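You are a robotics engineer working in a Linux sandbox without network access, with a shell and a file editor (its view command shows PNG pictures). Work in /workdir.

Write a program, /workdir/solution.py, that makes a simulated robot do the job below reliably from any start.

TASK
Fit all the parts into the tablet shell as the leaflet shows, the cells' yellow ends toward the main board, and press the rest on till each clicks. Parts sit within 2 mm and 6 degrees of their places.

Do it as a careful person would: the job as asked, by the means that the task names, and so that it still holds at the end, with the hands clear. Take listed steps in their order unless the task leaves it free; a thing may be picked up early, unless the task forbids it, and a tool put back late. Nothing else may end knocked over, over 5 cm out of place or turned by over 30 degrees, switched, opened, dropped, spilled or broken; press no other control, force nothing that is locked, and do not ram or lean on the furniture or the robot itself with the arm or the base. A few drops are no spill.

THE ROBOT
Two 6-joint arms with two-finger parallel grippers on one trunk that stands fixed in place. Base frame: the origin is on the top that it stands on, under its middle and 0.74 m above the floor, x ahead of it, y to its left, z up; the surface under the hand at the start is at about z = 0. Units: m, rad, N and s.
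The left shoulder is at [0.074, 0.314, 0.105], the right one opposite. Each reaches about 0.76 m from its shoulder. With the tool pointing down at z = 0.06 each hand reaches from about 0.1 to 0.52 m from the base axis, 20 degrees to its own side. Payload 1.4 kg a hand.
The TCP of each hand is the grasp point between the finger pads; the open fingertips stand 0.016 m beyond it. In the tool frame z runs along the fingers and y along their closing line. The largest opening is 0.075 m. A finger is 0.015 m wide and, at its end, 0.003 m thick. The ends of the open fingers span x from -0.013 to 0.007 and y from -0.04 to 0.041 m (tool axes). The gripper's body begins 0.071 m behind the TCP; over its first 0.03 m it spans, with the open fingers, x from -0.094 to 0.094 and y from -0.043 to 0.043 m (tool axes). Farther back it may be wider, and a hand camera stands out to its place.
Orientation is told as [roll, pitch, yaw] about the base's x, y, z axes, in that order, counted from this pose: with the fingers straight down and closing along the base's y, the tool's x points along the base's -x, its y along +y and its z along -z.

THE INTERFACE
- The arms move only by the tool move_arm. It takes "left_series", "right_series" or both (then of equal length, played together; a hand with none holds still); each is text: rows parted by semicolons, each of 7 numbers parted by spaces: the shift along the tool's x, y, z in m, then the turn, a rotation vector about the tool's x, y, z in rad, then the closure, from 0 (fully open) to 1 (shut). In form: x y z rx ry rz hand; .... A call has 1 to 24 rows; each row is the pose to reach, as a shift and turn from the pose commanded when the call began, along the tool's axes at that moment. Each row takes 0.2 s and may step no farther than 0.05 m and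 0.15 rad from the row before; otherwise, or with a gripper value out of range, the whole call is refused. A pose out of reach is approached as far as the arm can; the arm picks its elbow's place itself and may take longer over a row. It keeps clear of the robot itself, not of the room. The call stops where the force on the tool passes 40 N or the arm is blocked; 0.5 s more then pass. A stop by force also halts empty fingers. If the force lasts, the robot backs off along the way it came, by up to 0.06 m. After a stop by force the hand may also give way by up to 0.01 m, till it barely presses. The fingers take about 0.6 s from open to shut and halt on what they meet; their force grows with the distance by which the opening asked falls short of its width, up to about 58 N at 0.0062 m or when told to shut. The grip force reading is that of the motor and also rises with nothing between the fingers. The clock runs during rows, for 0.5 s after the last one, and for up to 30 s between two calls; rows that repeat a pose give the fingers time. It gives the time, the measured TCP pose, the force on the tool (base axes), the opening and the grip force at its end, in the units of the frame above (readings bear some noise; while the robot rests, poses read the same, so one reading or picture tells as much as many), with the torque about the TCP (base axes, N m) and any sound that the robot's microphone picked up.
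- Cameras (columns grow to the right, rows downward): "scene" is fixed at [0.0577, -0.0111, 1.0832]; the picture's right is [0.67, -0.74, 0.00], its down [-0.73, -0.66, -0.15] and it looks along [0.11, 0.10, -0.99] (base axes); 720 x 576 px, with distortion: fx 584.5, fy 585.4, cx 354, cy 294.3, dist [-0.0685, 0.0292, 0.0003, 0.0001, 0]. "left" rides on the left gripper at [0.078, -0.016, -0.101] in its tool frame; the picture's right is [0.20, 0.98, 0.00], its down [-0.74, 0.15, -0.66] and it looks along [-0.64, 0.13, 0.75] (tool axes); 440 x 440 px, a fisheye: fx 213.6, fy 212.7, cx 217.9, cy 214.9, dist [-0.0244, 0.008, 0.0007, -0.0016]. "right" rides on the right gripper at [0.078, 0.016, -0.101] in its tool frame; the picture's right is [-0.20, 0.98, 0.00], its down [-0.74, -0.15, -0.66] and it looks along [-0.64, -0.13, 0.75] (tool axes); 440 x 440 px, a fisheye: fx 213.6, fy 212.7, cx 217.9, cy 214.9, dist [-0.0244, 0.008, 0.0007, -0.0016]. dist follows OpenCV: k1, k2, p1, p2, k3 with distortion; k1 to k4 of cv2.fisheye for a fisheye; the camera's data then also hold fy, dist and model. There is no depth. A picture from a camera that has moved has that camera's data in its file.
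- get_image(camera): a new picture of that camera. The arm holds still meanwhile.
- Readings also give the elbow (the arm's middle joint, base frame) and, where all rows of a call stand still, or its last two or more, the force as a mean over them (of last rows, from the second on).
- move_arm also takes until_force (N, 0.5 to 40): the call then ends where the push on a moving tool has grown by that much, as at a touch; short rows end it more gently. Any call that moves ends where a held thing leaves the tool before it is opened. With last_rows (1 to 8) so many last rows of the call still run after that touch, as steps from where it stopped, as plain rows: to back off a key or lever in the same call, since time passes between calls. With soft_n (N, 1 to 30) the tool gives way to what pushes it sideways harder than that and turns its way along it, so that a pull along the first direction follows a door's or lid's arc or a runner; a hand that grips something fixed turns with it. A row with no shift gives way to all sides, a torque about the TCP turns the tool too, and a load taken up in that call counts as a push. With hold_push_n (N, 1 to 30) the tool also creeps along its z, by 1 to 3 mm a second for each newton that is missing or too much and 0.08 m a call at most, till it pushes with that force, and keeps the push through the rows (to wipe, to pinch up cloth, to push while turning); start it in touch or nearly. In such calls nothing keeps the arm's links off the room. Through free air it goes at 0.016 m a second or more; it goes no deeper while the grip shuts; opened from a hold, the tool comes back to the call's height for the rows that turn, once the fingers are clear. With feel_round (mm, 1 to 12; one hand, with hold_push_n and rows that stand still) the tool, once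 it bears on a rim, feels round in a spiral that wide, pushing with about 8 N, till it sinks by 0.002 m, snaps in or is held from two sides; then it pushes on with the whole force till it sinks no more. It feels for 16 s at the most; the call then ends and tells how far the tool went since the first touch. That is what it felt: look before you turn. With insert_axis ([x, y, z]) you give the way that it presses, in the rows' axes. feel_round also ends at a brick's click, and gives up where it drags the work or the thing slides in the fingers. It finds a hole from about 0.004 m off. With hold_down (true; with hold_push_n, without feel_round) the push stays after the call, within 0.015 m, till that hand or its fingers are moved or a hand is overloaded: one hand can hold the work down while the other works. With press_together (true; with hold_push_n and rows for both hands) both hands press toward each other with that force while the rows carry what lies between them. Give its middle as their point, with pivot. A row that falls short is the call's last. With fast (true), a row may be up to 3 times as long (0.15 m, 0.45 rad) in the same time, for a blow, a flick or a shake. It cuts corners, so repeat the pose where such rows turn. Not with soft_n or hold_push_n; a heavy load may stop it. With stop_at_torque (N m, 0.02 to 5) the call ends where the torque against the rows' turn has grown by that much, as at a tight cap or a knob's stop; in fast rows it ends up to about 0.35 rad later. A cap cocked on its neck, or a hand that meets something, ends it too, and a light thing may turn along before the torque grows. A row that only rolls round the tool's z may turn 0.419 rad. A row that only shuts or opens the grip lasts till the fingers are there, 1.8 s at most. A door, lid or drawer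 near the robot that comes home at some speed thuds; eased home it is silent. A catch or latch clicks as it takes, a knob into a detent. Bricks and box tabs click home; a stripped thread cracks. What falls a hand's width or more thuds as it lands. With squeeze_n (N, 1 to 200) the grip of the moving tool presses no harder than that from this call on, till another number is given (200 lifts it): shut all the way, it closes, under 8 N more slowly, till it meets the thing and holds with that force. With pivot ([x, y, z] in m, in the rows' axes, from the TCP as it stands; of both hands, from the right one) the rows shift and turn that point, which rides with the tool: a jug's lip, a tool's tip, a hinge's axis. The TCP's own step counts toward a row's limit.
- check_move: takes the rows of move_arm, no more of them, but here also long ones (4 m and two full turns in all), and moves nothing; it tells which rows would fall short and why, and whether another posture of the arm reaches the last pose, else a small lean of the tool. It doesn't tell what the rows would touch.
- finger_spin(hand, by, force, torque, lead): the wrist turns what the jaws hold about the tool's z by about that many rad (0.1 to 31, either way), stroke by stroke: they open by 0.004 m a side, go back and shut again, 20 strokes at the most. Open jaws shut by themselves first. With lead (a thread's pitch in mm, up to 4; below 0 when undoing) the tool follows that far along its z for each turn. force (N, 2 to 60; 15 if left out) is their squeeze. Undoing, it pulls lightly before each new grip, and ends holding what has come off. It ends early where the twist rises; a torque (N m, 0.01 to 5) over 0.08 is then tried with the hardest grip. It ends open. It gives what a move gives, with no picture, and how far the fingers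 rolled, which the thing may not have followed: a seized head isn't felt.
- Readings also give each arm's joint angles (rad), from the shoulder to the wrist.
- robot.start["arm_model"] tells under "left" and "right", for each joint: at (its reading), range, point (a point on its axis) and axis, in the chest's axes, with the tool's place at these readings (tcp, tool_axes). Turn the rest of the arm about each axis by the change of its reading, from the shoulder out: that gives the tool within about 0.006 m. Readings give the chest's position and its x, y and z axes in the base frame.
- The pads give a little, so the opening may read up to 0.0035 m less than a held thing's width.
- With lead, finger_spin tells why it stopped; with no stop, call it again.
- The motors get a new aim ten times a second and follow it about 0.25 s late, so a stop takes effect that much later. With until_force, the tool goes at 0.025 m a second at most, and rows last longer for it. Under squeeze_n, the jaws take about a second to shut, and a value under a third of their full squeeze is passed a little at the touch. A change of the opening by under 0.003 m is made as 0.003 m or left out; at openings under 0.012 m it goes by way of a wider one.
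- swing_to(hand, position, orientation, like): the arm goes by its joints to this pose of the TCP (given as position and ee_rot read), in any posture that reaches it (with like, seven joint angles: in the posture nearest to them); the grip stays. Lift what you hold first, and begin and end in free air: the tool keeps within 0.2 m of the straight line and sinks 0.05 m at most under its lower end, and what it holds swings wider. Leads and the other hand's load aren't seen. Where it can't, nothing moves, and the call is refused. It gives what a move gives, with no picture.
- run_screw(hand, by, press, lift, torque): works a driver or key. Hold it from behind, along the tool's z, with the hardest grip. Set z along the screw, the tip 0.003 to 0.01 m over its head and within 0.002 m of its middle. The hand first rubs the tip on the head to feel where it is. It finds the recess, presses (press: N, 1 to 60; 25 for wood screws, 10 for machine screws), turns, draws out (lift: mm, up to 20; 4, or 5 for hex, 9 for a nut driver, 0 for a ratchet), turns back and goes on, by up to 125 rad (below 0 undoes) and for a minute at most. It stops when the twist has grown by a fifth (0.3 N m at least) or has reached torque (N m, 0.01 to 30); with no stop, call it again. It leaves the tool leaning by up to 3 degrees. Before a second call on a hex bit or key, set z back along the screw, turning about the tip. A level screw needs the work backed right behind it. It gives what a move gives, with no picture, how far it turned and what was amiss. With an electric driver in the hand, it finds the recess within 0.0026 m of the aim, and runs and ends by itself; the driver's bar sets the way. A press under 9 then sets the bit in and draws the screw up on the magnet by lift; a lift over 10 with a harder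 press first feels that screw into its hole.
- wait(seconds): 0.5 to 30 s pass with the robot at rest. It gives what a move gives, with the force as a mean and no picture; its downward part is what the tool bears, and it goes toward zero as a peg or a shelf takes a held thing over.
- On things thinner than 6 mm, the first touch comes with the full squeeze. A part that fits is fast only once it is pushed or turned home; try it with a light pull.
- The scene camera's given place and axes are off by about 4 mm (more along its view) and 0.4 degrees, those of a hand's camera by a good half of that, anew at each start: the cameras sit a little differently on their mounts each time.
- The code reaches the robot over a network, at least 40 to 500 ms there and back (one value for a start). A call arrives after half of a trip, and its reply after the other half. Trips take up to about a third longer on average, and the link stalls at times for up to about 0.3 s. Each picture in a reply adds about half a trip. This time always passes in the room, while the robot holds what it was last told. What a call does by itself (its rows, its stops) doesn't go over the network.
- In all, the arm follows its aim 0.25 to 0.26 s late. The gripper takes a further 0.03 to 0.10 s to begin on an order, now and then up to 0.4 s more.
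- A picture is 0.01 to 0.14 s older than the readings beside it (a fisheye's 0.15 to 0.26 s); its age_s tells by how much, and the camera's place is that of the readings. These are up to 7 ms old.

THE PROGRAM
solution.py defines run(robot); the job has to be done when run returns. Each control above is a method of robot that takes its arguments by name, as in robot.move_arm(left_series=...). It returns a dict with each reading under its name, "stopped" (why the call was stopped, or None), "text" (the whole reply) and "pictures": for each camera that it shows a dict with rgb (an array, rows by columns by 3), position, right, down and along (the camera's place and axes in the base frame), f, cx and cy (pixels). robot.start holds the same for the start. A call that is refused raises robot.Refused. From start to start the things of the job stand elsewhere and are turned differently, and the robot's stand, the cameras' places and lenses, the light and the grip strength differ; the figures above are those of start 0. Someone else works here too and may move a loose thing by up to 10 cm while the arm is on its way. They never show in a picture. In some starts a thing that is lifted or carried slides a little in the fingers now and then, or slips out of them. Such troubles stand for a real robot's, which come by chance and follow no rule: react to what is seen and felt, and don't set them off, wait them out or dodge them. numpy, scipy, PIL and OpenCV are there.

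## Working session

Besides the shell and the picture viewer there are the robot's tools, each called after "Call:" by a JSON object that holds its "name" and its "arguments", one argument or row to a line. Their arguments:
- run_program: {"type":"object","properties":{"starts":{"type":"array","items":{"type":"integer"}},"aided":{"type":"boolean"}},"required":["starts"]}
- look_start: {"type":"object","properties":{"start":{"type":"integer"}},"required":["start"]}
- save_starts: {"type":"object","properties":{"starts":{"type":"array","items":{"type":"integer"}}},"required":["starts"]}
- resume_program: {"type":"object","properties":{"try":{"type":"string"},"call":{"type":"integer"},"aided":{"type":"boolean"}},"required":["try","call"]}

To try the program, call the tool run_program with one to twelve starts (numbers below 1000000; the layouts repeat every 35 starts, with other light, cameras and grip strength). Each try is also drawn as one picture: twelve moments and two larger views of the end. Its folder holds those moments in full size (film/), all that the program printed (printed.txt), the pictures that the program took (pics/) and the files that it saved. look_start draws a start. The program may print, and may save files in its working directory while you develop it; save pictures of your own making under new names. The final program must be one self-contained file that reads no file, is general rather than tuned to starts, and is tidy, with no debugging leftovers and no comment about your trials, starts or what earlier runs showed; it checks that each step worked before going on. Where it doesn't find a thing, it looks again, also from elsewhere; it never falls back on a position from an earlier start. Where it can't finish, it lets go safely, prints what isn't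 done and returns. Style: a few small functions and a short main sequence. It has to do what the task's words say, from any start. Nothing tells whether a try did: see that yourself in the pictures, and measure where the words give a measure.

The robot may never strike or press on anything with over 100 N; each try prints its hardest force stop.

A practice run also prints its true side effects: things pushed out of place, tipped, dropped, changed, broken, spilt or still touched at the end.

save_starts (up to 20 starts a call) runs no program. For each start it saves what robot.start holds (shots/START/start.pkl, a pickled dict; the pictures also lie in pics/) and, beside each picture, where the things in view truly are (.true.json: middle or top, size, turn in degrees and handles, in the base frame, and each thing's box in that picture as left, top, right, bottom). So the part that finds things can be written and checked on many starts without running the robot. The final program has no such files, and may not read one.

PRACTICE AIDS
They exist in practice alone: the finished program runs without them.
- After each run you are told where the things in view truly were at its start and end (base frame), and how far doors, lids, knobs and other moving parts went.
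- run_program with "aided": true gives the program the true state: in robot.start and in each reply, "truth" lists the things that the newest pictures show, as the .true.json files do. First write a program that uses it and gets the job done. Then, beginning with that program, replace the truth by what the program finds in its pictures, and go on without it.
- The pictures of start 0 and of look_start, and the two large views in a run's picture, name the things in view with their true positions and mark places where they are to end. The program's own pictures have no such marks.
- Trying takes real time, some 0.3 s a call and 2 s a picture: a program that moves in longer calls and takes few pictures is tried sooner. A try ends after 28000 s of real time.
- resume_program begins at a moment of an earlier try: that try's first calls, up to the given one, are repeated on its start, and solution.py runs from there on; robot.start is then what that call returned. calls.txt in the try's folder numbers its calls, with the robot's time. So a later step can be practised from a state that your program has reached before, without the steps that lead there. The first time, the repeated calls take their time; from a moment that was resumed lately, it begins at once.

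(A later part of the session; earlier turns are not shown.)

```bash
cd /workdir && ls && wc -l src/* && cat build.py && cat exp/main.py
```

```text
build.py
dev
ed.py
exp
lg.py
ls.py
pics
runs
shots
solution.py
src
st.py
start0
tab.py
v
  103 src/p1_geometry.py
  133 src/p2_shapes.py
   77 src/p3_belief.py
  272 src/p4_vision.py
   58 src/p4b_search.py
  260 src/p5_arm.py
  258 src/p6_bench.py
  131 src/p7_plan.py
  262 src/p8_job.py
 1554 total
import sys,glob
core=''.join(open(f).read() for f in sorted(glob.glob('/workdir/src/p*.py')))
open('/workdir/dev/core.py','w').write(core)
if len(sys.argv)>1:
    open('/workdir/solution.py','w').write(core+'\n\n'+''.join(open(f).read() for f in sys.argv[1:]))
import pickle,traceback,os
np.set_printoptions(precision=2,suppress=True,linewidth=220)
class Logged:
    def __init__(s,robot): s.robot=robot; s.start=robot.start; s.Refused=robot.Refused; s.calls=[]; s.t=0; s.fits=[]; s.out=open('log.txt','w',buffering=1)
    def __getattr__(s,name):
        def call(**k):
            try: r=getattr(s.robot,name)(**k)
            except s.Refused as e: s.calls.append((name,k,str(e))); raise
            s.t=r.get('t',s.t); s.calls.append((name,k,{a:b for a,b in r.items() if a!='pictures'}))
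            for p in r.get('pictures',{}).values(): p['call']=len(s.calls)
            x=[l for l in r['text'].split('\n') if l and not l.startswith(('left_','right_','chest','t:','taken')) and 'joints allow' not in l and 'went since' not in l and l!='heard: snap' and not l.startswith(('every row','stops so far','head pan','hardest press'))]
            if x: note('   !',name,str(x)[:300])
            return r
        return call
def note(*a): print('%4d %4d'%(len(LOG.calls),LOG.t),*a,file=LOG.out)
def record(what,view,sk,name,*a):
    if sk is None: return
    LOG.fits.append((what,{k:v for k,v in view.picture.items() if k!='rgb'},view.camera.gain,view.camera.pose(),name,a,[(getattr(b,'name','finger'),b.slot.start,b.pose(),getattr(b.parent,'name',None if b.parent is None else 'tool'),b.local) for b in sk.bodies]))
    LOG.last=LOG.__dict__.get('last',[]); print('            .',what,str(name).replace(' ','_'),*['%.2f'%x if abs(x)<1.01 else '%.0f'%x for x in a],file=LOG.out)
job=run
def run(robot):
    global LOG; LOG=Logged(robot)
    try: job(LOG)
    except Exception: note(traceback.format_exc())
    finally: note('END cpu',time.process_time()); pickle.dump((LOG.calls,LOG.fits),open('log.pkl','wb'))
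```

```bash
cd /workdir && cat src/p1*.py src/p2*.py src/p3*.py
```

```text
import collections
import contextlib
import copy
import itertools
import re
import time

import cv2
import numpy as np
from numpy.linalg import inv, norm
from scipy import fft, optimize
from scipy.spatial.transform import Rotation

MM = 1e-3


# ---------------------------------------------------------------- geometry

def frame(shift=(0, 0, 0), turn=(0, 0, 0)):
    """4 x 4 pose from a shift and a rotation vector or matrix."""
    pose = np.eye(4)
    pose[:3, :3] = turn if np.ndim(turn) == 2 else cv2.Rodrigues(np.array(turn, float))[0]
    pose[:3, 3] = shift
    return pose


def flat(x=0, y=0, z=0, yaw=0):
    return frame((x, y, z), (0, 0, yaw))


def twist(pose):
    """Shift and rotation vector of any number of poses."""
    turn = Rotation.from_matrix(pose[..., :3, :3].reshape(-1, 3, 3)).as_rotvec()
    return np.concatenate([pose[..., :3, 3], turn.reshape(*pose.shape[:-2], 3)], -1)


def untwist(step):
    return frame(step[:3], step[3:])


def apply(pose, points):
    return np.asarray(points) @ pose[:3, :3].T + pose[:3, 3]


def unit(v):
    return v / (norm(v, axis=-1, keepdims=True) + 1e-12)


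def adjoint(pose):
    matrix = np.zeros((6, 6))
    matrix[:3, :3] = matrix[3:, 3:] = pose[:3, :3]
    matrix[:3, 3:] = np.cross(pose[:3, 3], pose[:3, :3].T).T
    return matrix


def heading(pose):
    return np.arctan2(pose[1, 0], pose[0, 0])


def raised(pose, by):
    return flat(z=by) @ pose


YCC = np.array([[1 / 3, 1 / 3, 1 / 3], [.5, -.5, 0], [.25, .25, -.5]])


class Solid:
    """Convex solid between two rings of corners (mm), painted (red, green, blue, spread).

    edges names those to look for in pictures: t(op), b(ottom), v(ertical)."""

    def __init__(self, low, high, top, side=None, edges='tbv'):
        low, high = np.array(low) * MM, np.array(high) * MM
        next_low, next_high = np.roll(low, -1, 0), np.roll(high, -1, 0)
        self.corners = np.r_[low, high]
        self.normals = np.r_[[[0, 0, 1], [0, 0, -1]], unit(np.cross(next_low - low, high - low))]
        self.offsets = (self.normals @ self.corners.T).max(1)
        side = side or (*(.6 * np.array(top[:3])), .7 * top[3] + 12)
        paint = np.array([top] + [side] * (len(low) + 1), float)
        self.paint = np.c_[paint[:, :3] @ YCC.T, paint[:, 3]]
        self.face = np.minimum(np.arange(len(paint)), 5 if len(low) == 4 else 2)
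        ends = {'t': (high, next_high), 'b': (low, next_low), 'v': (low, high)}
        self.edges = np.concatenate([np.stack(ends[k], 1) for k in edges] + [np.zeros((0, 2, 3))])

    def moved(self, pose):
        solid = copy.copy(self)
        solid.corners, solid.offsets = apply(pose, self.corners), self.offsets + self.normals @ pose[:3, 3]
        return solid


def outline(width, length, radius=0):
    if not radius:
        return np.array([[1, 1], [-1, 1], [-1, -1], [1, -1]]) * (width / 2, length / 2)
    angle = (np.arange(16) + .5) * np.pi / 8
    ring = np.c_[np.cos(angle), np.sin(angle)]
    return np.sign(ring) * (width / 2 - radius, length / 2 - radius) + 1.013 * radius * ring


def box(x, y, width, length, bottom, top, paint, side=None, radius=0, edges=None):
    ring = outline(width, length, radius) + (x, y)
    if edges is None:
        edges = 'tb' if top - bottom > 2.5 else 't'
    return Solid(np.c_[ring, [bottom] * len(ring)], np.c_[ring, [top] * len(ring)], paint, side, edges)
# ---------------------------------------------------------------- shapes (mm), as the leaflet shows them

ALU, PATCH, BLACK, DARK = (130, 130, 137, 35), (88, 88, 93, 12), (38, 38, 40, 10), (55, 54, 54, 12)
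WHITE, PAPER, STEEL, MESH = (180, 183, 183, 15), (205, 203, 195, 20), (150, 148, 145, 60), (115, 112, 112, 25)
GOLD, BLUE, GREEN, YELLOW = (190, 160, 70, 40), (35, 50, 100, 20), (35, 85, 55, 18), (205, 160, 45, 20)
FILM, COPPER, ORANGE, RUBBER = (190, 110, 40, 20), (170, 85, 40, 35), (215, 105, 40, 20), (45, 44, 43, 10)
BOTH = -1, 1

# In the leaflet's order: the places in the shell, whose x runs to the right and y toward the main board.
SEATS = {
    'main board': [(0, 48, 19.3)],
    'charging board': [(0, -67, 18)],
    'cell': [(-40, -14, 18), (40, -14, 18)],
    'motor': [(-99, 0, 18)],
    'large camera': [(-70, 50, 18)],
    'small camera': [(70, 50, 18)],
    'speaker': [(99 * s, 48 * t, 18) for s in BOTH for t in BOTH],
    'long can': [(-24, 54, 21.9)],
    'short can': [(22, 54, 21.9)],
    'long ribbon': [(0, -13.3, 22.9)],
    'short ribbon': [(-40, 25.4, 22.9), (40, 25.4, 22.9)],
    'spreader': [(0, 54, 23.6)],
}

# The pedestals of the two trays, with the turn (degrees) of what lies on each.
STANDS = {
    'left tray': [('cell', -42, 75, 0), ('cell', 42, 75, 0), *[('speaker', x, -15, 0) for x in (-66, -22, 22, 66)],
                  ('motor', -50, -85, 0), ('large camera', 0, -85, 0), ('small camera', 50, -85, 0)],
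    'right tray': [('main board', -22, 93, 0), ('spreader', -25, 37, 0), ('long can', 5, -13, 0),
                   ('short can', -55, -13, 0), ('charging board', -47.5, -81, 180), ('short ribbon', 18, -81, 0),
                   ('short ribbon', 62, -81, 0), ('long ribbon', 65.5, 54, 0)],
}
STREWN = 'main board', 'cell'
SHINY = 'motor', 'large camera', 'small camera', 'long can', 'short can'
SYMMETRY = {'motor': 40, 'large camera': 4, 'small camera': 4, 'main board': 1, 'charging board': 1, 'cell': 1}


def socket(x, y, width, length, bottom, top):
    return [box(x, y, width, length, bottom, top, BLACK), box(x, y, 9.24, 2.08, top, top + .05, GOLD)]


def fence(x, width):
    return [box(x, 5.9, width, 16, 1.36, 2.79, STEEL), box(x, 5.9, width - 4.4, 11.6, 2.79, 2.84, BLACK)]


def lens(width, bottom, top):
    return box(0, 0, width, width, bottom, top, BLACK, BLACK, width / 2)


def ribbon(length):
    return [box(0, 0, 10, length - 15.8, .3, .7, FILM),
            *[box(0, s * (length - 7.9) / 2, 12, 7.9, 0, 2.2, STEEL, STEEL, edges='tb') for s in BOTH]]


SHAPES = {
    'main board': [box(0, 0, 104, 32, 0, 1.36, GREEN), *fence(-24, 30), *fence(22, 22),
                   *[solid for x in (-40, 0, 40) for solid in socket(x, -11.58, 11.77, 5.49, 1.36, 3.78)]],
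    'charging board': [box(0, 0, 44, 16, 0, 1.84, BLUE), box(0, -4.5, 8.98, 6.79, 1.84, 4.79, STEEL),
                       *[box(17.93 * s, 0, 6.22, 11.2, 1.84, 4.42, DARK) for s in BOTH],
                       *socket(0, 3.97, 11.78, 5.1, 1.84, 5)],
    'cell': [box(0, 0, 55, 66, 0, 4.87, STEEL, STEEL, edges='b'), box(0, -4.05, 53.97, 56.3, 4.87, 4.92, DARK, DARK),
             box(0, 28.16, 53.54, 8.48, 4.87, 4.97, YELLOW, YELLOW), box(0, -19.48, 53.97, 8.26, 4.87, 4.97, PAPER, PAPER)],
    'motor': [box(0, 0, 12, 12, 0, 4.55, GOLD, radius=6), box(0, 0, 4.99, 4.99, 4.55, 4.85, BLACK, radius=2.495)],
    'large camera': [box(0, 0, 15, 15, 0, 6.08, STEEL), lens(11.21, 6.08, 7.59)],
    'small camera': [box(0, 0, 11, 11, 0, 5.04, STEEL), lens(7.82, 5.04, 6.66)],
    'speaker': [box(0, 0, 20, 34, 0, 5.52, DARK, BLACK), box(0, 0, 14.4, 20.5, 5.52, 5.57, MESH)],
    'long can': [box(0, 0, 30, 16, 0, 1.7, STEEL, STEEL, edges='tb')],
    'short can': [box(0, 0, 22, 16, 0, 1.7, STEEL, STEEL, edges='tb')],
    'long ribbon': ribbon(108),
    'short ribbon': ribbon(30),
    'spreader': [box(0, 0, 80, 18, 0, 1.1, COPPER)],
}

# Where a part can be gripped: x, y, quarter turns of the hand, width, top of the gripped sides, lowest fingertip.
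HANDLES = {
    'main board': [(x, -11.6, quarter, width, 3.8, 1.4) for x in (0, -40, 40) for quarter, width in enumerate((5.5, 11.8))]
                  + [(x, 0, 0, 32, 1.3, -9) for x in (0, -21, 21)],
    'charging board': [(0, 0, 0, 16, 1.5, -9), (0, 4, 1, 11.8, 5, 1.9), (-9, 0, 0, 16, 1.5, -9), (9, 0, 0, 16, 1.5, -9)],
    'cell': [handle for s in (0, -12, 12) for handle in ((s, 0, 0, 66, 4.8, -9), (0, s, 1, 55, 4.8, -9))],
    'motor': [(0, 0, quarter, 12, 4, 0) for quarter in (0, 1)],
    'large camera': [(0, 0, quarter, 15, 5, 0) for quarter in (0, 1)],
    'small camera': [(0, 0, quarter, 11, 4.5, 0) for quarter in (0, 1)],
    'speaker': [(0, 0, 0, 34, 5.5, -9), (0, 0, 1, 20, 5.5, -9)],
    'long can': [(0, 0, 0, 16, 1.7, -9), (0, 0, 1, 30, 1.7, -9)],
    'short can': [(0, 0, 0, 16, 1.7, -9), (0, 0, 1, 22, 1.7, -9)],
    'long ribbon': [(0, y, 1, 10, .7, -9) for y in (0, -22, 22)] + [(0, 50 * s, 1, 12, 2, -9) for s in BOTH],
    'short ribbon': [(0, 0, 1, 10, .7, -9), (0, 0, 0, 30, 2, -9), (0, -11, 1, 12, 2, -9), (0, 11, 1, 12, 2, -9)],
    'spreader': [(x, 0, 0, 18, 1, -9) for x in (0, -16, 16)],
}
PRESS = {'main board': [(0, 0), (-44, 4), (44, 4)], 'charging board': [(-9, 0), (9, 0)],
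         'long ribbon': [(0, 0), (0, 20), (0, -20)], 'short ribbon': [(0, 0), (0, 4)], 'spreader': [(0, 0), (-16, 0), (16, 0)]}


def extent(name):
    return np.concatenate([solid.corners for solid in SHAPES[name]]).max(0)[:2] / MM


def guides(name, x, y):
    """The mark on the shell's floor under a part, and the angles at its corners."""
    half = extent(name).round(1)
    (a, b), (along, across), top = half + .35, np.minimum(7, .6 * half), 21.1 if name == 'main board' else 20
    solids = [box(x, y, *(2 * half - 2), 18, 18.05, PATCH)]
    for s, t in itertools.product(BOTH, BOTH):
        solids += [box(x + s * (a + .75 - along / 2), y + t * (b + .75), along + 1.5, 1.5, 18, top, BLACK, BLACK, edges='t'),
                   box(x + s * (a + .75), y + t * (b - across / 2), 1.5, across, 18, top, BLACK, BLACK, edges='t')]
    return solids


def shell_shape():
    solids = [box(0, 0, 275, 139, 0, 10, DARK, edges='t'), box(0, 0, 244, 164, 16, 18, ALU, radius=10, edges='')]
    for s in BOTH:
        solids += [box(120.75 * s, 0, 2.5, 144, 16, 21.6, ALU, edges='t'), box(0, 80.75 * s, 224, 2.5, 16, 21.6, ALU, edges='t')]
        solids += [box(128 * s, 45 * t, 12, 30, 10, 20, ORANGE, edges='t') for t in BOTH]
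    solids += [box(x, 48, 8, 28, 18, 19.3, ALU) for x in (-44, 0, 44)]
    return solids + [solid for name in SEATS for x, y, z in SEATS[name] if z < 20 for solid in guides(name, x, y)]


def tray_shape(stands):
    return [box(0, 0, 170, 236, 0, 5.21, WHITE, radius=6.36, edges='t'),
            *[box(x, y, *(2 * extent(name).round(1) - 6), 5.21, 12, WHITE) for name, x, y, _ in stands]]


def finger_shape(side):
    cuts = [(-5.3, 5.35, .3, 2.75, -.8), (-16.7, 5.45, .2, 5.05, -13.9), (-30.1, 5.7, 1.1, 7.5, -28.2), (-42.4, 5.9, 4.2, 28.5, -78.8)]
    rings = [np.c_[outline(x1 - x0, y1 - y0) + ((x0 + x1) / 2, side * (y0 + y1) / 2), [z] * 4] for x0, x1, y0, y1, z in cuts]
    shape = [Solid(low, high, RUBBER, RUBBER, edges) for high, low, edges in zip(rings, rings[1:], ('tv', 'v', 'v'))]
    for solid in shape:
        solid.face[:] = 0
    shape[-1].edges[:, 0] = shape[-1].edges.mean(1)
    return shape


SHAPES.update({name: tray_shape(stands) for name, stands in STANDS.items()}, shell=shell_shape())


# ---------------------------------------------------------------- belief

class World:
    """One Kalman filter over the poses of all bodies, each told relative to its parent."""

    def __init__(self):
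        self.bodies, self.cov = [], np.zeros((0, 0))

    def jacobian(self, body, reference=None):
        """How the state moves a body, in its own axes, relative to another."""
        matrix, back = np.zeros((6, len(self.cov))), inv(body.pose())
        for sign, end in ((1, body), (-1, reference)):
            for link in end.chain() if end else []:
                matrix[:, link.slot] += sign * adjoint(back @ link.pose()) @ link.basis
        return matrix

    def shift(self, change):
        for body in self.bodies:
            if change[body.slot].any():
                body.nudge(change[body.slot])

    def tie(self, body, reference, pose, spread):
        """Take in that a body has this pose relative to another; false if that is not believable."""
        slopes, miss = self.jacobian(body, reference), twist(inv(body.seen_from(reference)) @ pose)
        weight = inv(slopes @ self.cov @ slopes.T + np.diag(np.square(spread)) * MM ** 2)
        if miss @ weight @ miss > 40:
            return False
        gain = self.cov @ slopes.T @ weight
        self.shift(gain @ miss)
        self.cov = self.cov - gain @ slopes @ self.cov
        return True

    def save(self):
        return self.cov.copy(), [dict(vars(body)) for body in self.bodies]

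    def restore(self, saved):
        self.cov = saved[0].copy()
        for body, fields in zip(self.bodies, saved[1]):
            vars(body).update(fields)


class Body:
    basis = np.eye(6)

    def __init__(self, world, parent, local, spread, solids=()):
        self.world, self.solids = world, solids
        self.slot = slice(len(world.cov), len(world.cov) + 6)
        world.cov = np.pad(world.cov, (0, 6))
        world.bodies.append(self)
        self.put(parent, local, spread)

    def put(self, parent, local, spread):
        """Forget what was known; spread is along and about the body's axes (mm, mrad)."""
        self.parent, self.local = parent, local
        self.world.cov[self.slot] = self.world.cov[:, self.slot] = 0
        self.loosen(spread)

    def loosen(self, spread):
        self.world.cov[self.slot, self.slot] += np.diag(np.square(spread)) * MM ** 2

    def nudge(self, step):
        self.local = self.local @ untwist(step)

    def pose(self):
        return self.parent.pose() @ self.local if self.parent else self.local

    def seen_from(self, other):
        return inv(other.pose()) @ self.pose()

    def chain(self):
        return (self.parent.chain() if self.parent else []) + [self]


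class Camera(Body):
    gain = None
```

```bash
cd /workdir && cat src/p4_vision.py src/p4b_search.py
```

```text
# ---------------------------------------------------------------- fitting shapes to a picture

TAPS = np.arange(-4., 5)
SPOTS = (np.arange(-19, 19) + .5) / 3
BLUR = np.exp(-.5 * ((TAPS[:, None] - SPOTS) / .9) ** 2).astype(np.float32)
BLUR /= BLUR.sum(1, keepdims=True)
RIDGE = (BLUR[:, 1:] + BLUR[:, :-1]) / 2
BEND = np.diff(BLUR)
CROSS = np.array([(-1, 0, 0), (0, -1, 0), (0, 0, 0), (0, 1, 0), (1, 0, 0)])
STAGES = [(6, .5, (2.5, 2, 1.5, 1.2, 1, .7, .7)), (3, .25, (1, .7, .7, .5, .5)), (2, .25, (.5, .4, .4, .4))]
TRUST, SOFT, CAP, GLARE = .3, 2., 100, 205
ANY = (120, 0, 0, 70)
RANDOM = np.random.default_rng(0)


def directions(image):
    """Per pixel, the doubled angle of the edge there as a vector, at most 1 long."""
    soft = cv2.GaussianBlur(image, (0, 0), .7)
    gx, gy = cv2.Sobel(soft, -1, 1, 0) / 8, cv2.Sobel(soft, -1, 0, 1) / 8
    weight = 1 / ((gx * gx + gy * gy).sum(2) + 25)
    return np.dstack([(gx * gx - gy * gy).sum(2) * weight, 2 * (gx * gy).sum(2) * weight])


class View:
    """A picture in brightness and two colour differences, with its lens."""

    def __init__(self, picture, camera):
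        self.picture, self.camera, self.focal, self.known = picture, camera, picture['f'], None
        rgb = picture['rgb'].astype(np.float32)
        self.free = np.zeros(rgb.shape[:2], np.uint8)
        self.free[2:-2, 2:-2] = 1
        if picture['model'] == 'fisheye':
            v, u = np.indices(self.free.shape)
            gripper = (v > 290) & (abs(u - picture['cx']) < 135)
            self.free[gripper | (np.hypot(u - picture['cx'], v - picture['cy']) > 219)] = 0
        if camera.gain is None:
            light = rgb[self.free > 0]
            low, high = np.percentile(light.min(1), (60, 90))
            camera.gain = np.median(light[(low <= light.min(1)) & (light.min(1) <= high)], 0) / 182
        self.ycc = (rgb / camera.gain @ YCC.T).astype(np.float32)
        self.lines = directions(self.ycc * np.float32([1, 1.5, 1.5])) * self.free[..., None]

    def project(self, points):
        lens, (x, y, z) = self.picture, np.moveaxis(points, -1, 0)
        d = lens['dist']
        if lens['model'] == 'fisheye':
            r = np.hypot(x, y) + 1e-12
            angle = np.minimum(np.arctan2(r, z), 1.7)
            q = angle * angle
            k = angle * (1 + q * (d[0] + q * (d[1] + q * (d[2] + q * d[3])))) / r
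            u, v = x * k, y * k
        else:
            x, y = x / np.maximum(z, MM), y / np.maximum(z, MM)
            q = np.minimum(x * x + y * y, 1.2)
            k = 1 + q * (d[0] + q * (d[1] + q * d[4]))
            u = x * k + 2 * d[2] * x * y + d[3] * (q + 2 * x * x)
            v = y * k + 2 * d[3] * x * y + d[2] * (q + 2 * y * y)
        return np.stack([lens['f'] * u + lens['cx'], lens['fy'] * v + lens['cy']], -1).astype(np.float32)

    def sample(self, image, points, how=cv2.INTER_LINEAR):
        return cv2.remap(image, self.project(points), None, how)


class Sketch:
    """Solids as a camera sees them."""

    def __init__(self, view, bodies):
        self.view, self.bodies = view, bodies
        back = inv(view.camera.pose())
        self.poses = [back @ body.pose() for body in bodies]
        self.solids = [(b, solid) for b, body in enumerate(bodies) for solid in body.solids]
        self.paints = np.concatenate([[ANY]] + [solid.paint for _, solid in self.solids]).astype(np.float32)
        self.solid_of = np.concatenate([[-1]] + [[k] * len(s.paint) for k, (_, s) in enumerate(self.solids)])
        self.body_of = np.array([b for b, _ in self.solids] + [-1])[self.solid_of]
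        self.cones = []
        for b, solid in self.solids:
            corners = unit(apply(self.poses[b], solid.corners))
            axis = unit(corners.sum(0))
            self.cones.append((axis, np.arccos(min(1, (corners @ axis).min()))))

    def cast(self, rays, slack):
        """Face and depth that each ray meets; rays come in bundles slack px wide."""
        middle, rays, first = unit(rays[:, rays.shape[1] // 2]), rays.astype(np.float32), 1
        depth, face = np.full(rays.shape[:2], np.inf, np.float32), np.zeros(rays.shape[:2], int)
        for (b, solid), (axis, cone) in zip(self.solids, self.cones):
            near = np.flatnonzero(middle @ axis > np.cos(min(3, cone + slack / self.view.focal)))
            normals = solid.normals @ self.poses[b][:3, :3].T
            offsets = (solid.offsets + normals @ self.poses[b][:3, 3]).astype(np.float32)[:, None, None]
            front = offsets[:, 0, 0] < 0
            if len(near) and front.any():
                along = np.tensordot(normals.astype(np.float32), rays[near], (1, 2))
                enter = offsets[front] / np.minimum(along[front], -1e-9)
                leave = (offsets[~front] / np.maximum(along[~front], 1e-9)).min(0)
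                hit = enter.max(0)
                i, j = np.nonzero((hit < leave) & (hit < depth[near]))
                depth[near[i], j] = hit[i, j]
                face[near[i], j] = first + solid.face[front][enter[:, i, j].argmax(0)]
            first += len(solid.paint)
        return face, depth

    def trace(self, wanted):
        """Spread points over the wanted bodies' visible edges; false if there are none."""
        view = self.view
        lines = [apply(self.poses[b], s.edges[:None if self.bodies[b] in wanted else 0]) for b, s in self.solids]
        solid = np.repeat(np.arange(len(lines)), [len(line) for line in lines])
        lines = np.concatenate(lines)
        span = norm(unit(lines[:, 0]) - unit(lines[:, 1]), axis=1) * view.focal
        count = np.where(span < 1.5, 0, np.maximum(1, np.round(span / np.clip(span / 8, 3, 8)))).astype(int)
        i = np.repeat(np.arange(len(lines)), count)
        share = (np.arange(len(i)) - np.repeat(np.cumsum(count) - count, count) + .5) / count[i]
        run = lines[i, 1] - lines[i, 0]
        self.points = lines[i, 0] + run * share[:, None]
        self.across, self.length, solid = unit(np.cross(self.points, run)), span[i] / count[i], solid[i]
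        if len(solid):
            keep = view.sample(view.free, self.rays(TAPS[[0, -1]]), cv2.INTER_NEAREST).all(1)
            self.points, self.across, self.length, solid = (a[keep] for a in (self.points, self.across, self.length, solid))
        if len(solid):
            face, depth = self.cast(self.rays(np.array([-.1, .1])), 2)
            own = (self.solid_of[face] == solid[:, None]) & (abs(depth.T - norm(self.points, axis=1)).T < 2 * MM)
            keep = (face[:, 0] != face[:, 1]) & own.any(1)
            self.points, self.across, self.length, solid = (a[keep] for a in (self.points, self.across, self.length, solid))
        self.owner = np.array([b for b, _ in self.solids])[solid]
        self.used, self.which = np.unique(self.owner, return_inverse=True)
        return len(solid) > 0

    def rays(self, pixels):
        return unit(self.points)[:, None] + self.across[:, None] * pixels[:, None] / self.view.focal

    def motions(self, world):
        """How the state moves each traced body, in the camera's axes."""
        return np.concatenate([adjoint(self.poses[b]) @ world.jacobian(self.bodies[b], self.view.camera)
                               for b in self.used])

    def slopes(self, way):
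        """How those motions move each point the given way in the picture (px)."""
        rows = np.zeros((len(way), len(self.used), 6))
        scale = self.view.focal / norm(self.points, axis=1)[:, None]
        rows[np.arange(len(way)), self.which] = np.c_[way, np.cross(self.points, way)] * scale
        return rows.reshape(len(way), -1)

    def expect(self):
        """Mean colours across each edge point, and the weights of brightness and of hue."""
        face, depth = self.cast(self.rays(SPOTS), 8)
        paint = self.paints[face]
        mean = BLUR @ paint[..., :3]
        faces = BLUR @ ((face[:, :, None] == face[:, None]) * paint[..., 3:] ** 2) @ BLUR.T
        self.contrast = mean.var(1).sum(-1) + np.trace(faces, 0, 1, 2) / len(TAPS) - faces.mean((1, 2))
        front = self.body_of[np.where(depth[:, 1:] < depth[:, :-1], face[:, 1:], face[:, :-1])]
        jump = (face[:, 1:] != face[:, :-1]) * (abs(np.diff(paint[..., 0])) + paint[:, 1:, 3] + paint[:, :-1, 3])
        faces += (RIDGE * (jump * np.where(front != self.owner[:, None], 2, .1))[:, None] ** 2) @ RIDGE.T
        faces += (BEND * (SOFT * jump[:, None]) ** 2) @ BEND.T
        shade, grain = np.exp(-.5 * ((TAPS[:, None] - TAPS) / 4) ** 2), 6 * np.eye(len(TAPS))
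        level, hue = mean[..., :1], mean[..., 1:]
        bright = faces + .04 * level @ level.transpose(0, 2, 1) + .01 * level.mean(1)[:, None] ** 2 * shade + grain
        tint = .1 * faces + .05 * hue @ hue.transpose(0, 2, 1) + 9 * shade + grain
        return mean, inv(bright).astype(np.float32), inv(tint).astype(np.float32)

    def compare(self, reach, step):
        """Likelihood of each edge point lying at each shift across its edge."""
        view, (mean, bright, tint) = self.view, self.expect()
        rays = self.rays(np.arange(TAPS[0] - reach, TAPS[-1] + reach + 1e-6, step))
        along = np.cross(unit(self.points), self.across)[:, None] / view.focal
        seen = sum(view.sample(view.ycc, rays + side * along, cv2.INTER_CUBIC) for side in (-.8, .8)) / 2
        self.shifts = np.arange(-reach, reach + 1e-6, step)
        seen = seen[:, np.arange(len(self.shifts))[:, None] + np.round((TAPS - TAPS[0]) / step).astype(int)]
        miss = seen - mean[:, None]
        cost = sum(((miss[..., c] @ w) * miss[..., c]).sum(-1) for c, w in enumerate((bright, tint, tint)))
        contrast = np.minimum(seen.var(2).sum(-1), np.minimum(self.contrast / 4, CAP)[:, None])
        self.like = ((contrast + 20) / (cost + 12)) ** 6
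        self.like /= self.like.max(1, keepdims=True)
        self.colours = seen[:, len(self.shifts) // 2].mean(1), mean.mean(1)

    def pull(self, shift, sigma):
        """Slope and curvature of each point's blurred log-likelihood, outliers discounted."""
        miss = (self.shifts - shift[:, None]) / sigma
        mass = self.like * np.exp(-.5 * miss * miss)
        total = mass.sum(1) + 1e-9
        inlier = total / (total + .2 * sigma / (self.shifts[1] - self.shifts[0]) * self.like.mean(1))
        mean = (mass * miss).sum(1) / total
        self.good = inlier * np.clip(1 - (mass * miss * miss).sum(1) / total + mean * mean, .1, 1)
        return inlier * mean / sigma, self.good / sigma ** 2

    def support(self, *bodies):
        """Share of the bodies' edge points that lie on a matching edge, and their number."""
        own = np.isin(self.owner, [b for b, body in enumerate(self.bodies) if body in bodies])
        return (self.good[own] > .3).sum() / (own.sum() + 1), own.sum()

    def novelty(self, body, known):
        """Share of a body's matched edges that is left after those that another sketch explains as well."""
        hidden = Sketch(self.view, [body]).cast(known.rays(np.array([-1., 0, 1])), 3)[0].any(1)
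        return max(0, 1 - known.length @ (hidden & (known.good > .3)) / (self.length @ (self.good > .3) + 1))

    def likeness(self, body):
        """How much of the body's visible surface, and of its worst large patch, has its colours; and how much is visible."""
        view, b = self.view, self.bodies.index(body)
        corners, ticks = np.concatenate([solid.corners for solid in body.solids]), np.linspace(.05, .95, 20)
        grid = corners.min(0) + np.ptp(corners, axis=0) * [(x, y, .8) for x in ticks for y in ticks]
        rays = unit(apply(self.poses[b], grid))[:, None] + CROSS / view.focal
        face = self.cast(rays, 3)[0]
        middle, inside = face[:, 2], view.sample(view.free, rays, cv2.INTER_NEAREST).all(1)
        shown = (self.body_of[face] == b).all(1) & inside
        if shown.sum() < 20:
            return 0, 0
        seen, face = view.sample(view.ycc, rays)[shown, 2], face[shown]
        paint, blend = self.paints[face].mean(1), self.paints[face].std(1)
        light = np.clip(seen[:, :1] / paint[:, :1], .4, 1.5)
        hue = norm(seen[:, 1:] - light * paint[:, 1:3], axis=1) - norm(blend[:, 1:3], axis=1)
        alike = hue < 10 + .4 * light[:, 0] * norm(paint[:, 1:3], axis=1)
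        alike &= abs(seen[:, 0] - paint[:, 0]) < 10 + 1.8 * paint[:, 3] + .3 * paint[:, 0] + blend[:, 0]
        alike |= seen[:, 0] > GLARE
        count = np.bincount(face[:, 2])
        worst = min((np.bincount(face[:, 2], alike) / np.maximum(count, 1))[count >= 16], default=1)
        colour = ((seen * paint[:, :3])[:, 1:].sum(1).mean() + 25) / ((light * paint[:, 1:3] ** 2).sum(1).mean() + 25)
        return alike.mean() * min(1, .2 + 2 * worst) * np.clip(2 * colour, 0, 1), (self.body_of[middle] == b).mean() * inside.mean()


def rough_fit(world, sketch, state, tries=1200):
    """Draw poses from their uncertainty and close in on those whose edges run along the picture's."""
    view, motions, sight = sketch.view, sketch.motions(world), unit(sketch.points)
    along, pixels = np.cross(sight, sketch.across), view.project(sight)
    value, vector = np.linalg.eigh(motions @ world.cov @ motions.T)
    vector, size = vector[:, value > 1e-10], np.sqrt(value[value > 1e-10])
    steps = [view.project(sight + way / view.focal) - pixels for way in (sketch.across, along)]
    flow = sum(step[:, :, None] * (sketch.slopes(way) @ (vector * size))[:, None]
               for step, way in zip(steps, (sketch.across, along))).reshape(2 * len(sight), -1)
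    angle = 2 * np.arctan2(steps[1][:, 1], steps[1][:, 0])
    want = -np.c_[np.cos(angle), np.sin(angle)].astype(np.float32)
    now = vector.T @ motions @ state / size
    mean, cov, best = now, np.eye(len(now)), now[None]
    for _ in range(8):
        spread = np.sqrt((flow @ cov * flow).sum() / len(flow))
        if spread < 1:
            break
        draws = np.r_[best[:1], RANDOM.multivariate_normal(mean, cov, tries, method='eigh')]
        spots = ((draws - now) @ flow.T).reshape(len(draws), -1, 2).astype(np.float32) + pixels
        lines = cv2.GaussianBlur(view.lines, (0, 0), np.clip(spread / 4, 1, 5))
        score = np.einsum('hij,ij->h', cv2.remap(lines, spots, None, cv2.INTER_NEAREST), want)
        best = draws[np.argsort(-score)[:tries // 50]]
        mean, cov = best.mean(0), .15 * cov + 1.2 * np.atleast_2d(np.cov(best.T))
    return world.cov @ motions.T @ (vector / size) @ best[:5].mean(0)


def fit(world, view, bodies, wanted, rough=1, stages=STAGES):
    """Update the belief so that the wanted bodies' edges match the picture; the other bodies only hide them."""
    state = np.zeros(len(world.cov))
    for stage in [None] * rough + stages:
        sketch = Sketch(view, bodies)
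        if not (wanted and sketch.trace(wanted)):
            world.shift(-state)
            return None
        if stage is None:
            new = rough_fit(world, sketch, state)
        else:
            sketch.compare(*stage[:2])
            motions, slopes = sketch.motions(world), sketch.slopes(sketch.across)
            gain, now, shift = world.cov @ motions.T, motions @ state, np.zeros(len(slopes))
            prior = motions @ gain
            for sigma in stage[2]:
                slope, weight = sketch.pull(shift, sigma)
                info = TRUST * (slopes.T * weight) @ slopes
                solve = inv(np.eye(len(prior)) + info @ prior)
                answer = solve @ (TRUST * slopes.T @ (slope + weight * shift) + info @ now)
                shift = slopes @ (prior @ answer - now)
            new = gain @ answer
        world.shift(new - state)
        state = new
    world.cov -= gain @ solve @ info @ gain.T
    world.cov = (world.cov + world.cov.T) / 2
    sketch.shift = shift
    return sketch


# ---------------------------------------------------------------- searching a picture

def top_view(view, centre, reach, pitch, height):
    """The picture laid onto a level square, and where it shows anything."""
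    ticks = (np.arange(4 * round(reach / pitch)) - .5) * pitch / 2 - reach
    grid = np.stack(np.broadcast_arrays(centre[0] + ticks, centre[1] + ticks[:, None], height), -1)
    points = apply(inv(view.camera.pose()), grid)
    shown = view.sample(view.free, points, cv2.INTER_NEAREST) * (unit(points)[..., 2] > .3)
    image = cv2.resize(view.sample(view.ycc, points), None, None, .5, .5, cv2.INTER_AREA)
    return image, cv2.erode(shown, np.ones((7, 7)))[::2, ::2].astype(np.float32)


def stencil(solids, yaw, pitch):
    """Colours of the solids from above, their weights, and the edges' directions."""
    half = int(max(norm(solid.corners[:, :2], axis=1).max() for solid in solids) / pitch) + 3
    image = np.zeros((6 * half + 3, 6 * half + 3, 5), np.float32)
    faces = np.zeros(image.shape[:2], np.uint8)
    solids = sorted(solids, key=lambda solid: solid.offsets[0])
    for k, solid in enumerate(solids):
        ring = apply(flat(yaw=yaw), solid.corners[len(solid.corners) // 2:])[:, :2] * 3 / pitch + 3 * half + 1
        cv2.fillConvexPoly(faces, np.round(ring * 16).astype(np.int32), k + 1, cv2.LINE_8, 4)
    paints = np.array([(0, 0, 0, 0, 0)] + [(*solid.paint[0], 1) for solid in solids], np.float32)
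    image = paints[faces]
    colour, spread, cover = [cv2.resize(image[..., c], None, None, 1 / 3, 1 / 3, cv2.INTER_AREA) for c in (slice(3), 3, 4)]
    colour, spread = colour / np.maximum(cover, .1)[..., None], spread / np.maximum(cover, .1)
    unrest = (cv2.dilate(colour, None) - cv2.erode(colour, None)).max(2)
    weight = (cover > .99) / (spread ** 2 + (unrest / 4) ** 2 + 150)
    return colour, weight / weight.sum(), directions(np.dstack([colour * cover[..., None], 60 * cover]))


def search(view, solids, centre, reach, pitch, height, yaws=(0, 2 * np.pi), most=20):
    """The likeliest level poses of a shape within reach of a place, by its edges and colours."""
    top = max(solid.offsets[0] for solid in solids)
    size = max(norm(solid.corners[:, :2], axis=1).max() for solid in solids)
    reach = round((reach + size) / pitch) * pitch
    image, shown = top_view(view, centre, reach, pitch, height + top)
    scale, shape = np.float32([1, 2, 2]), [fft.next_fast_len(len(image), True)] * 2
    spectrum = lambda layers: fft.rfft2(np.moveaxis(layers, 2, 0).astype(np.float32), shape)
    layers = np.dstack([directions(image), image * scale, ((image * scale) ** 2).sum(2), shown]) * shown[..., None]
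    layers, best, angle = spectrum(layers), np.full(shape, -9.), np.zeros(shape)
    for yaw in np.arange(*yaws, min(.2, 1.6 * pitch / size)):
        colour, weight, lines = stencil(solids, yaw, pitch)
        colour, half = colour * scale, len(weight) // 2
        own = spectrum(np.dstack([lines / norm(lines, axis=2).sum(), colour * weight[..., None], weight,
                                  (colour ** 2).sum(2) * weight])).conj()
        both = own * layers
        sums = [both[:2].sum(0), both[2:5].sum(0), both[5], both[6], own[5] * layers[6]]
        edges, cross, seen, drawn, share = np.roll(fft.irfft2(np.array(sums), shape), (half, half), (1, 2))
        light = np.clip(cross / np.maximum(drawn, 1), .6, 1.5)
        cost = np.maximum(0, seen / light ** 2 - 2 * cross / light + drawn) / np.maximum(share, .01)
        score = edges - cost / (cost + 1500) - (share < .5)
        angle[score > best], best = yaw, np.maximum(score, best)
    peaks = np.argwhere((best == cv2.dilate(best, np.ones((7, 7)))) & (best > -.6))
    peaks = sorted(map(tuple, peaks), key=lambda peak: -best[peak])[:most]
    return [(best[v, u], flat(centre[0] + u * pitch - reach, centre[1] + v * pitch - reach, height, angle[v, u]))
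            for v, u in peaks]
```

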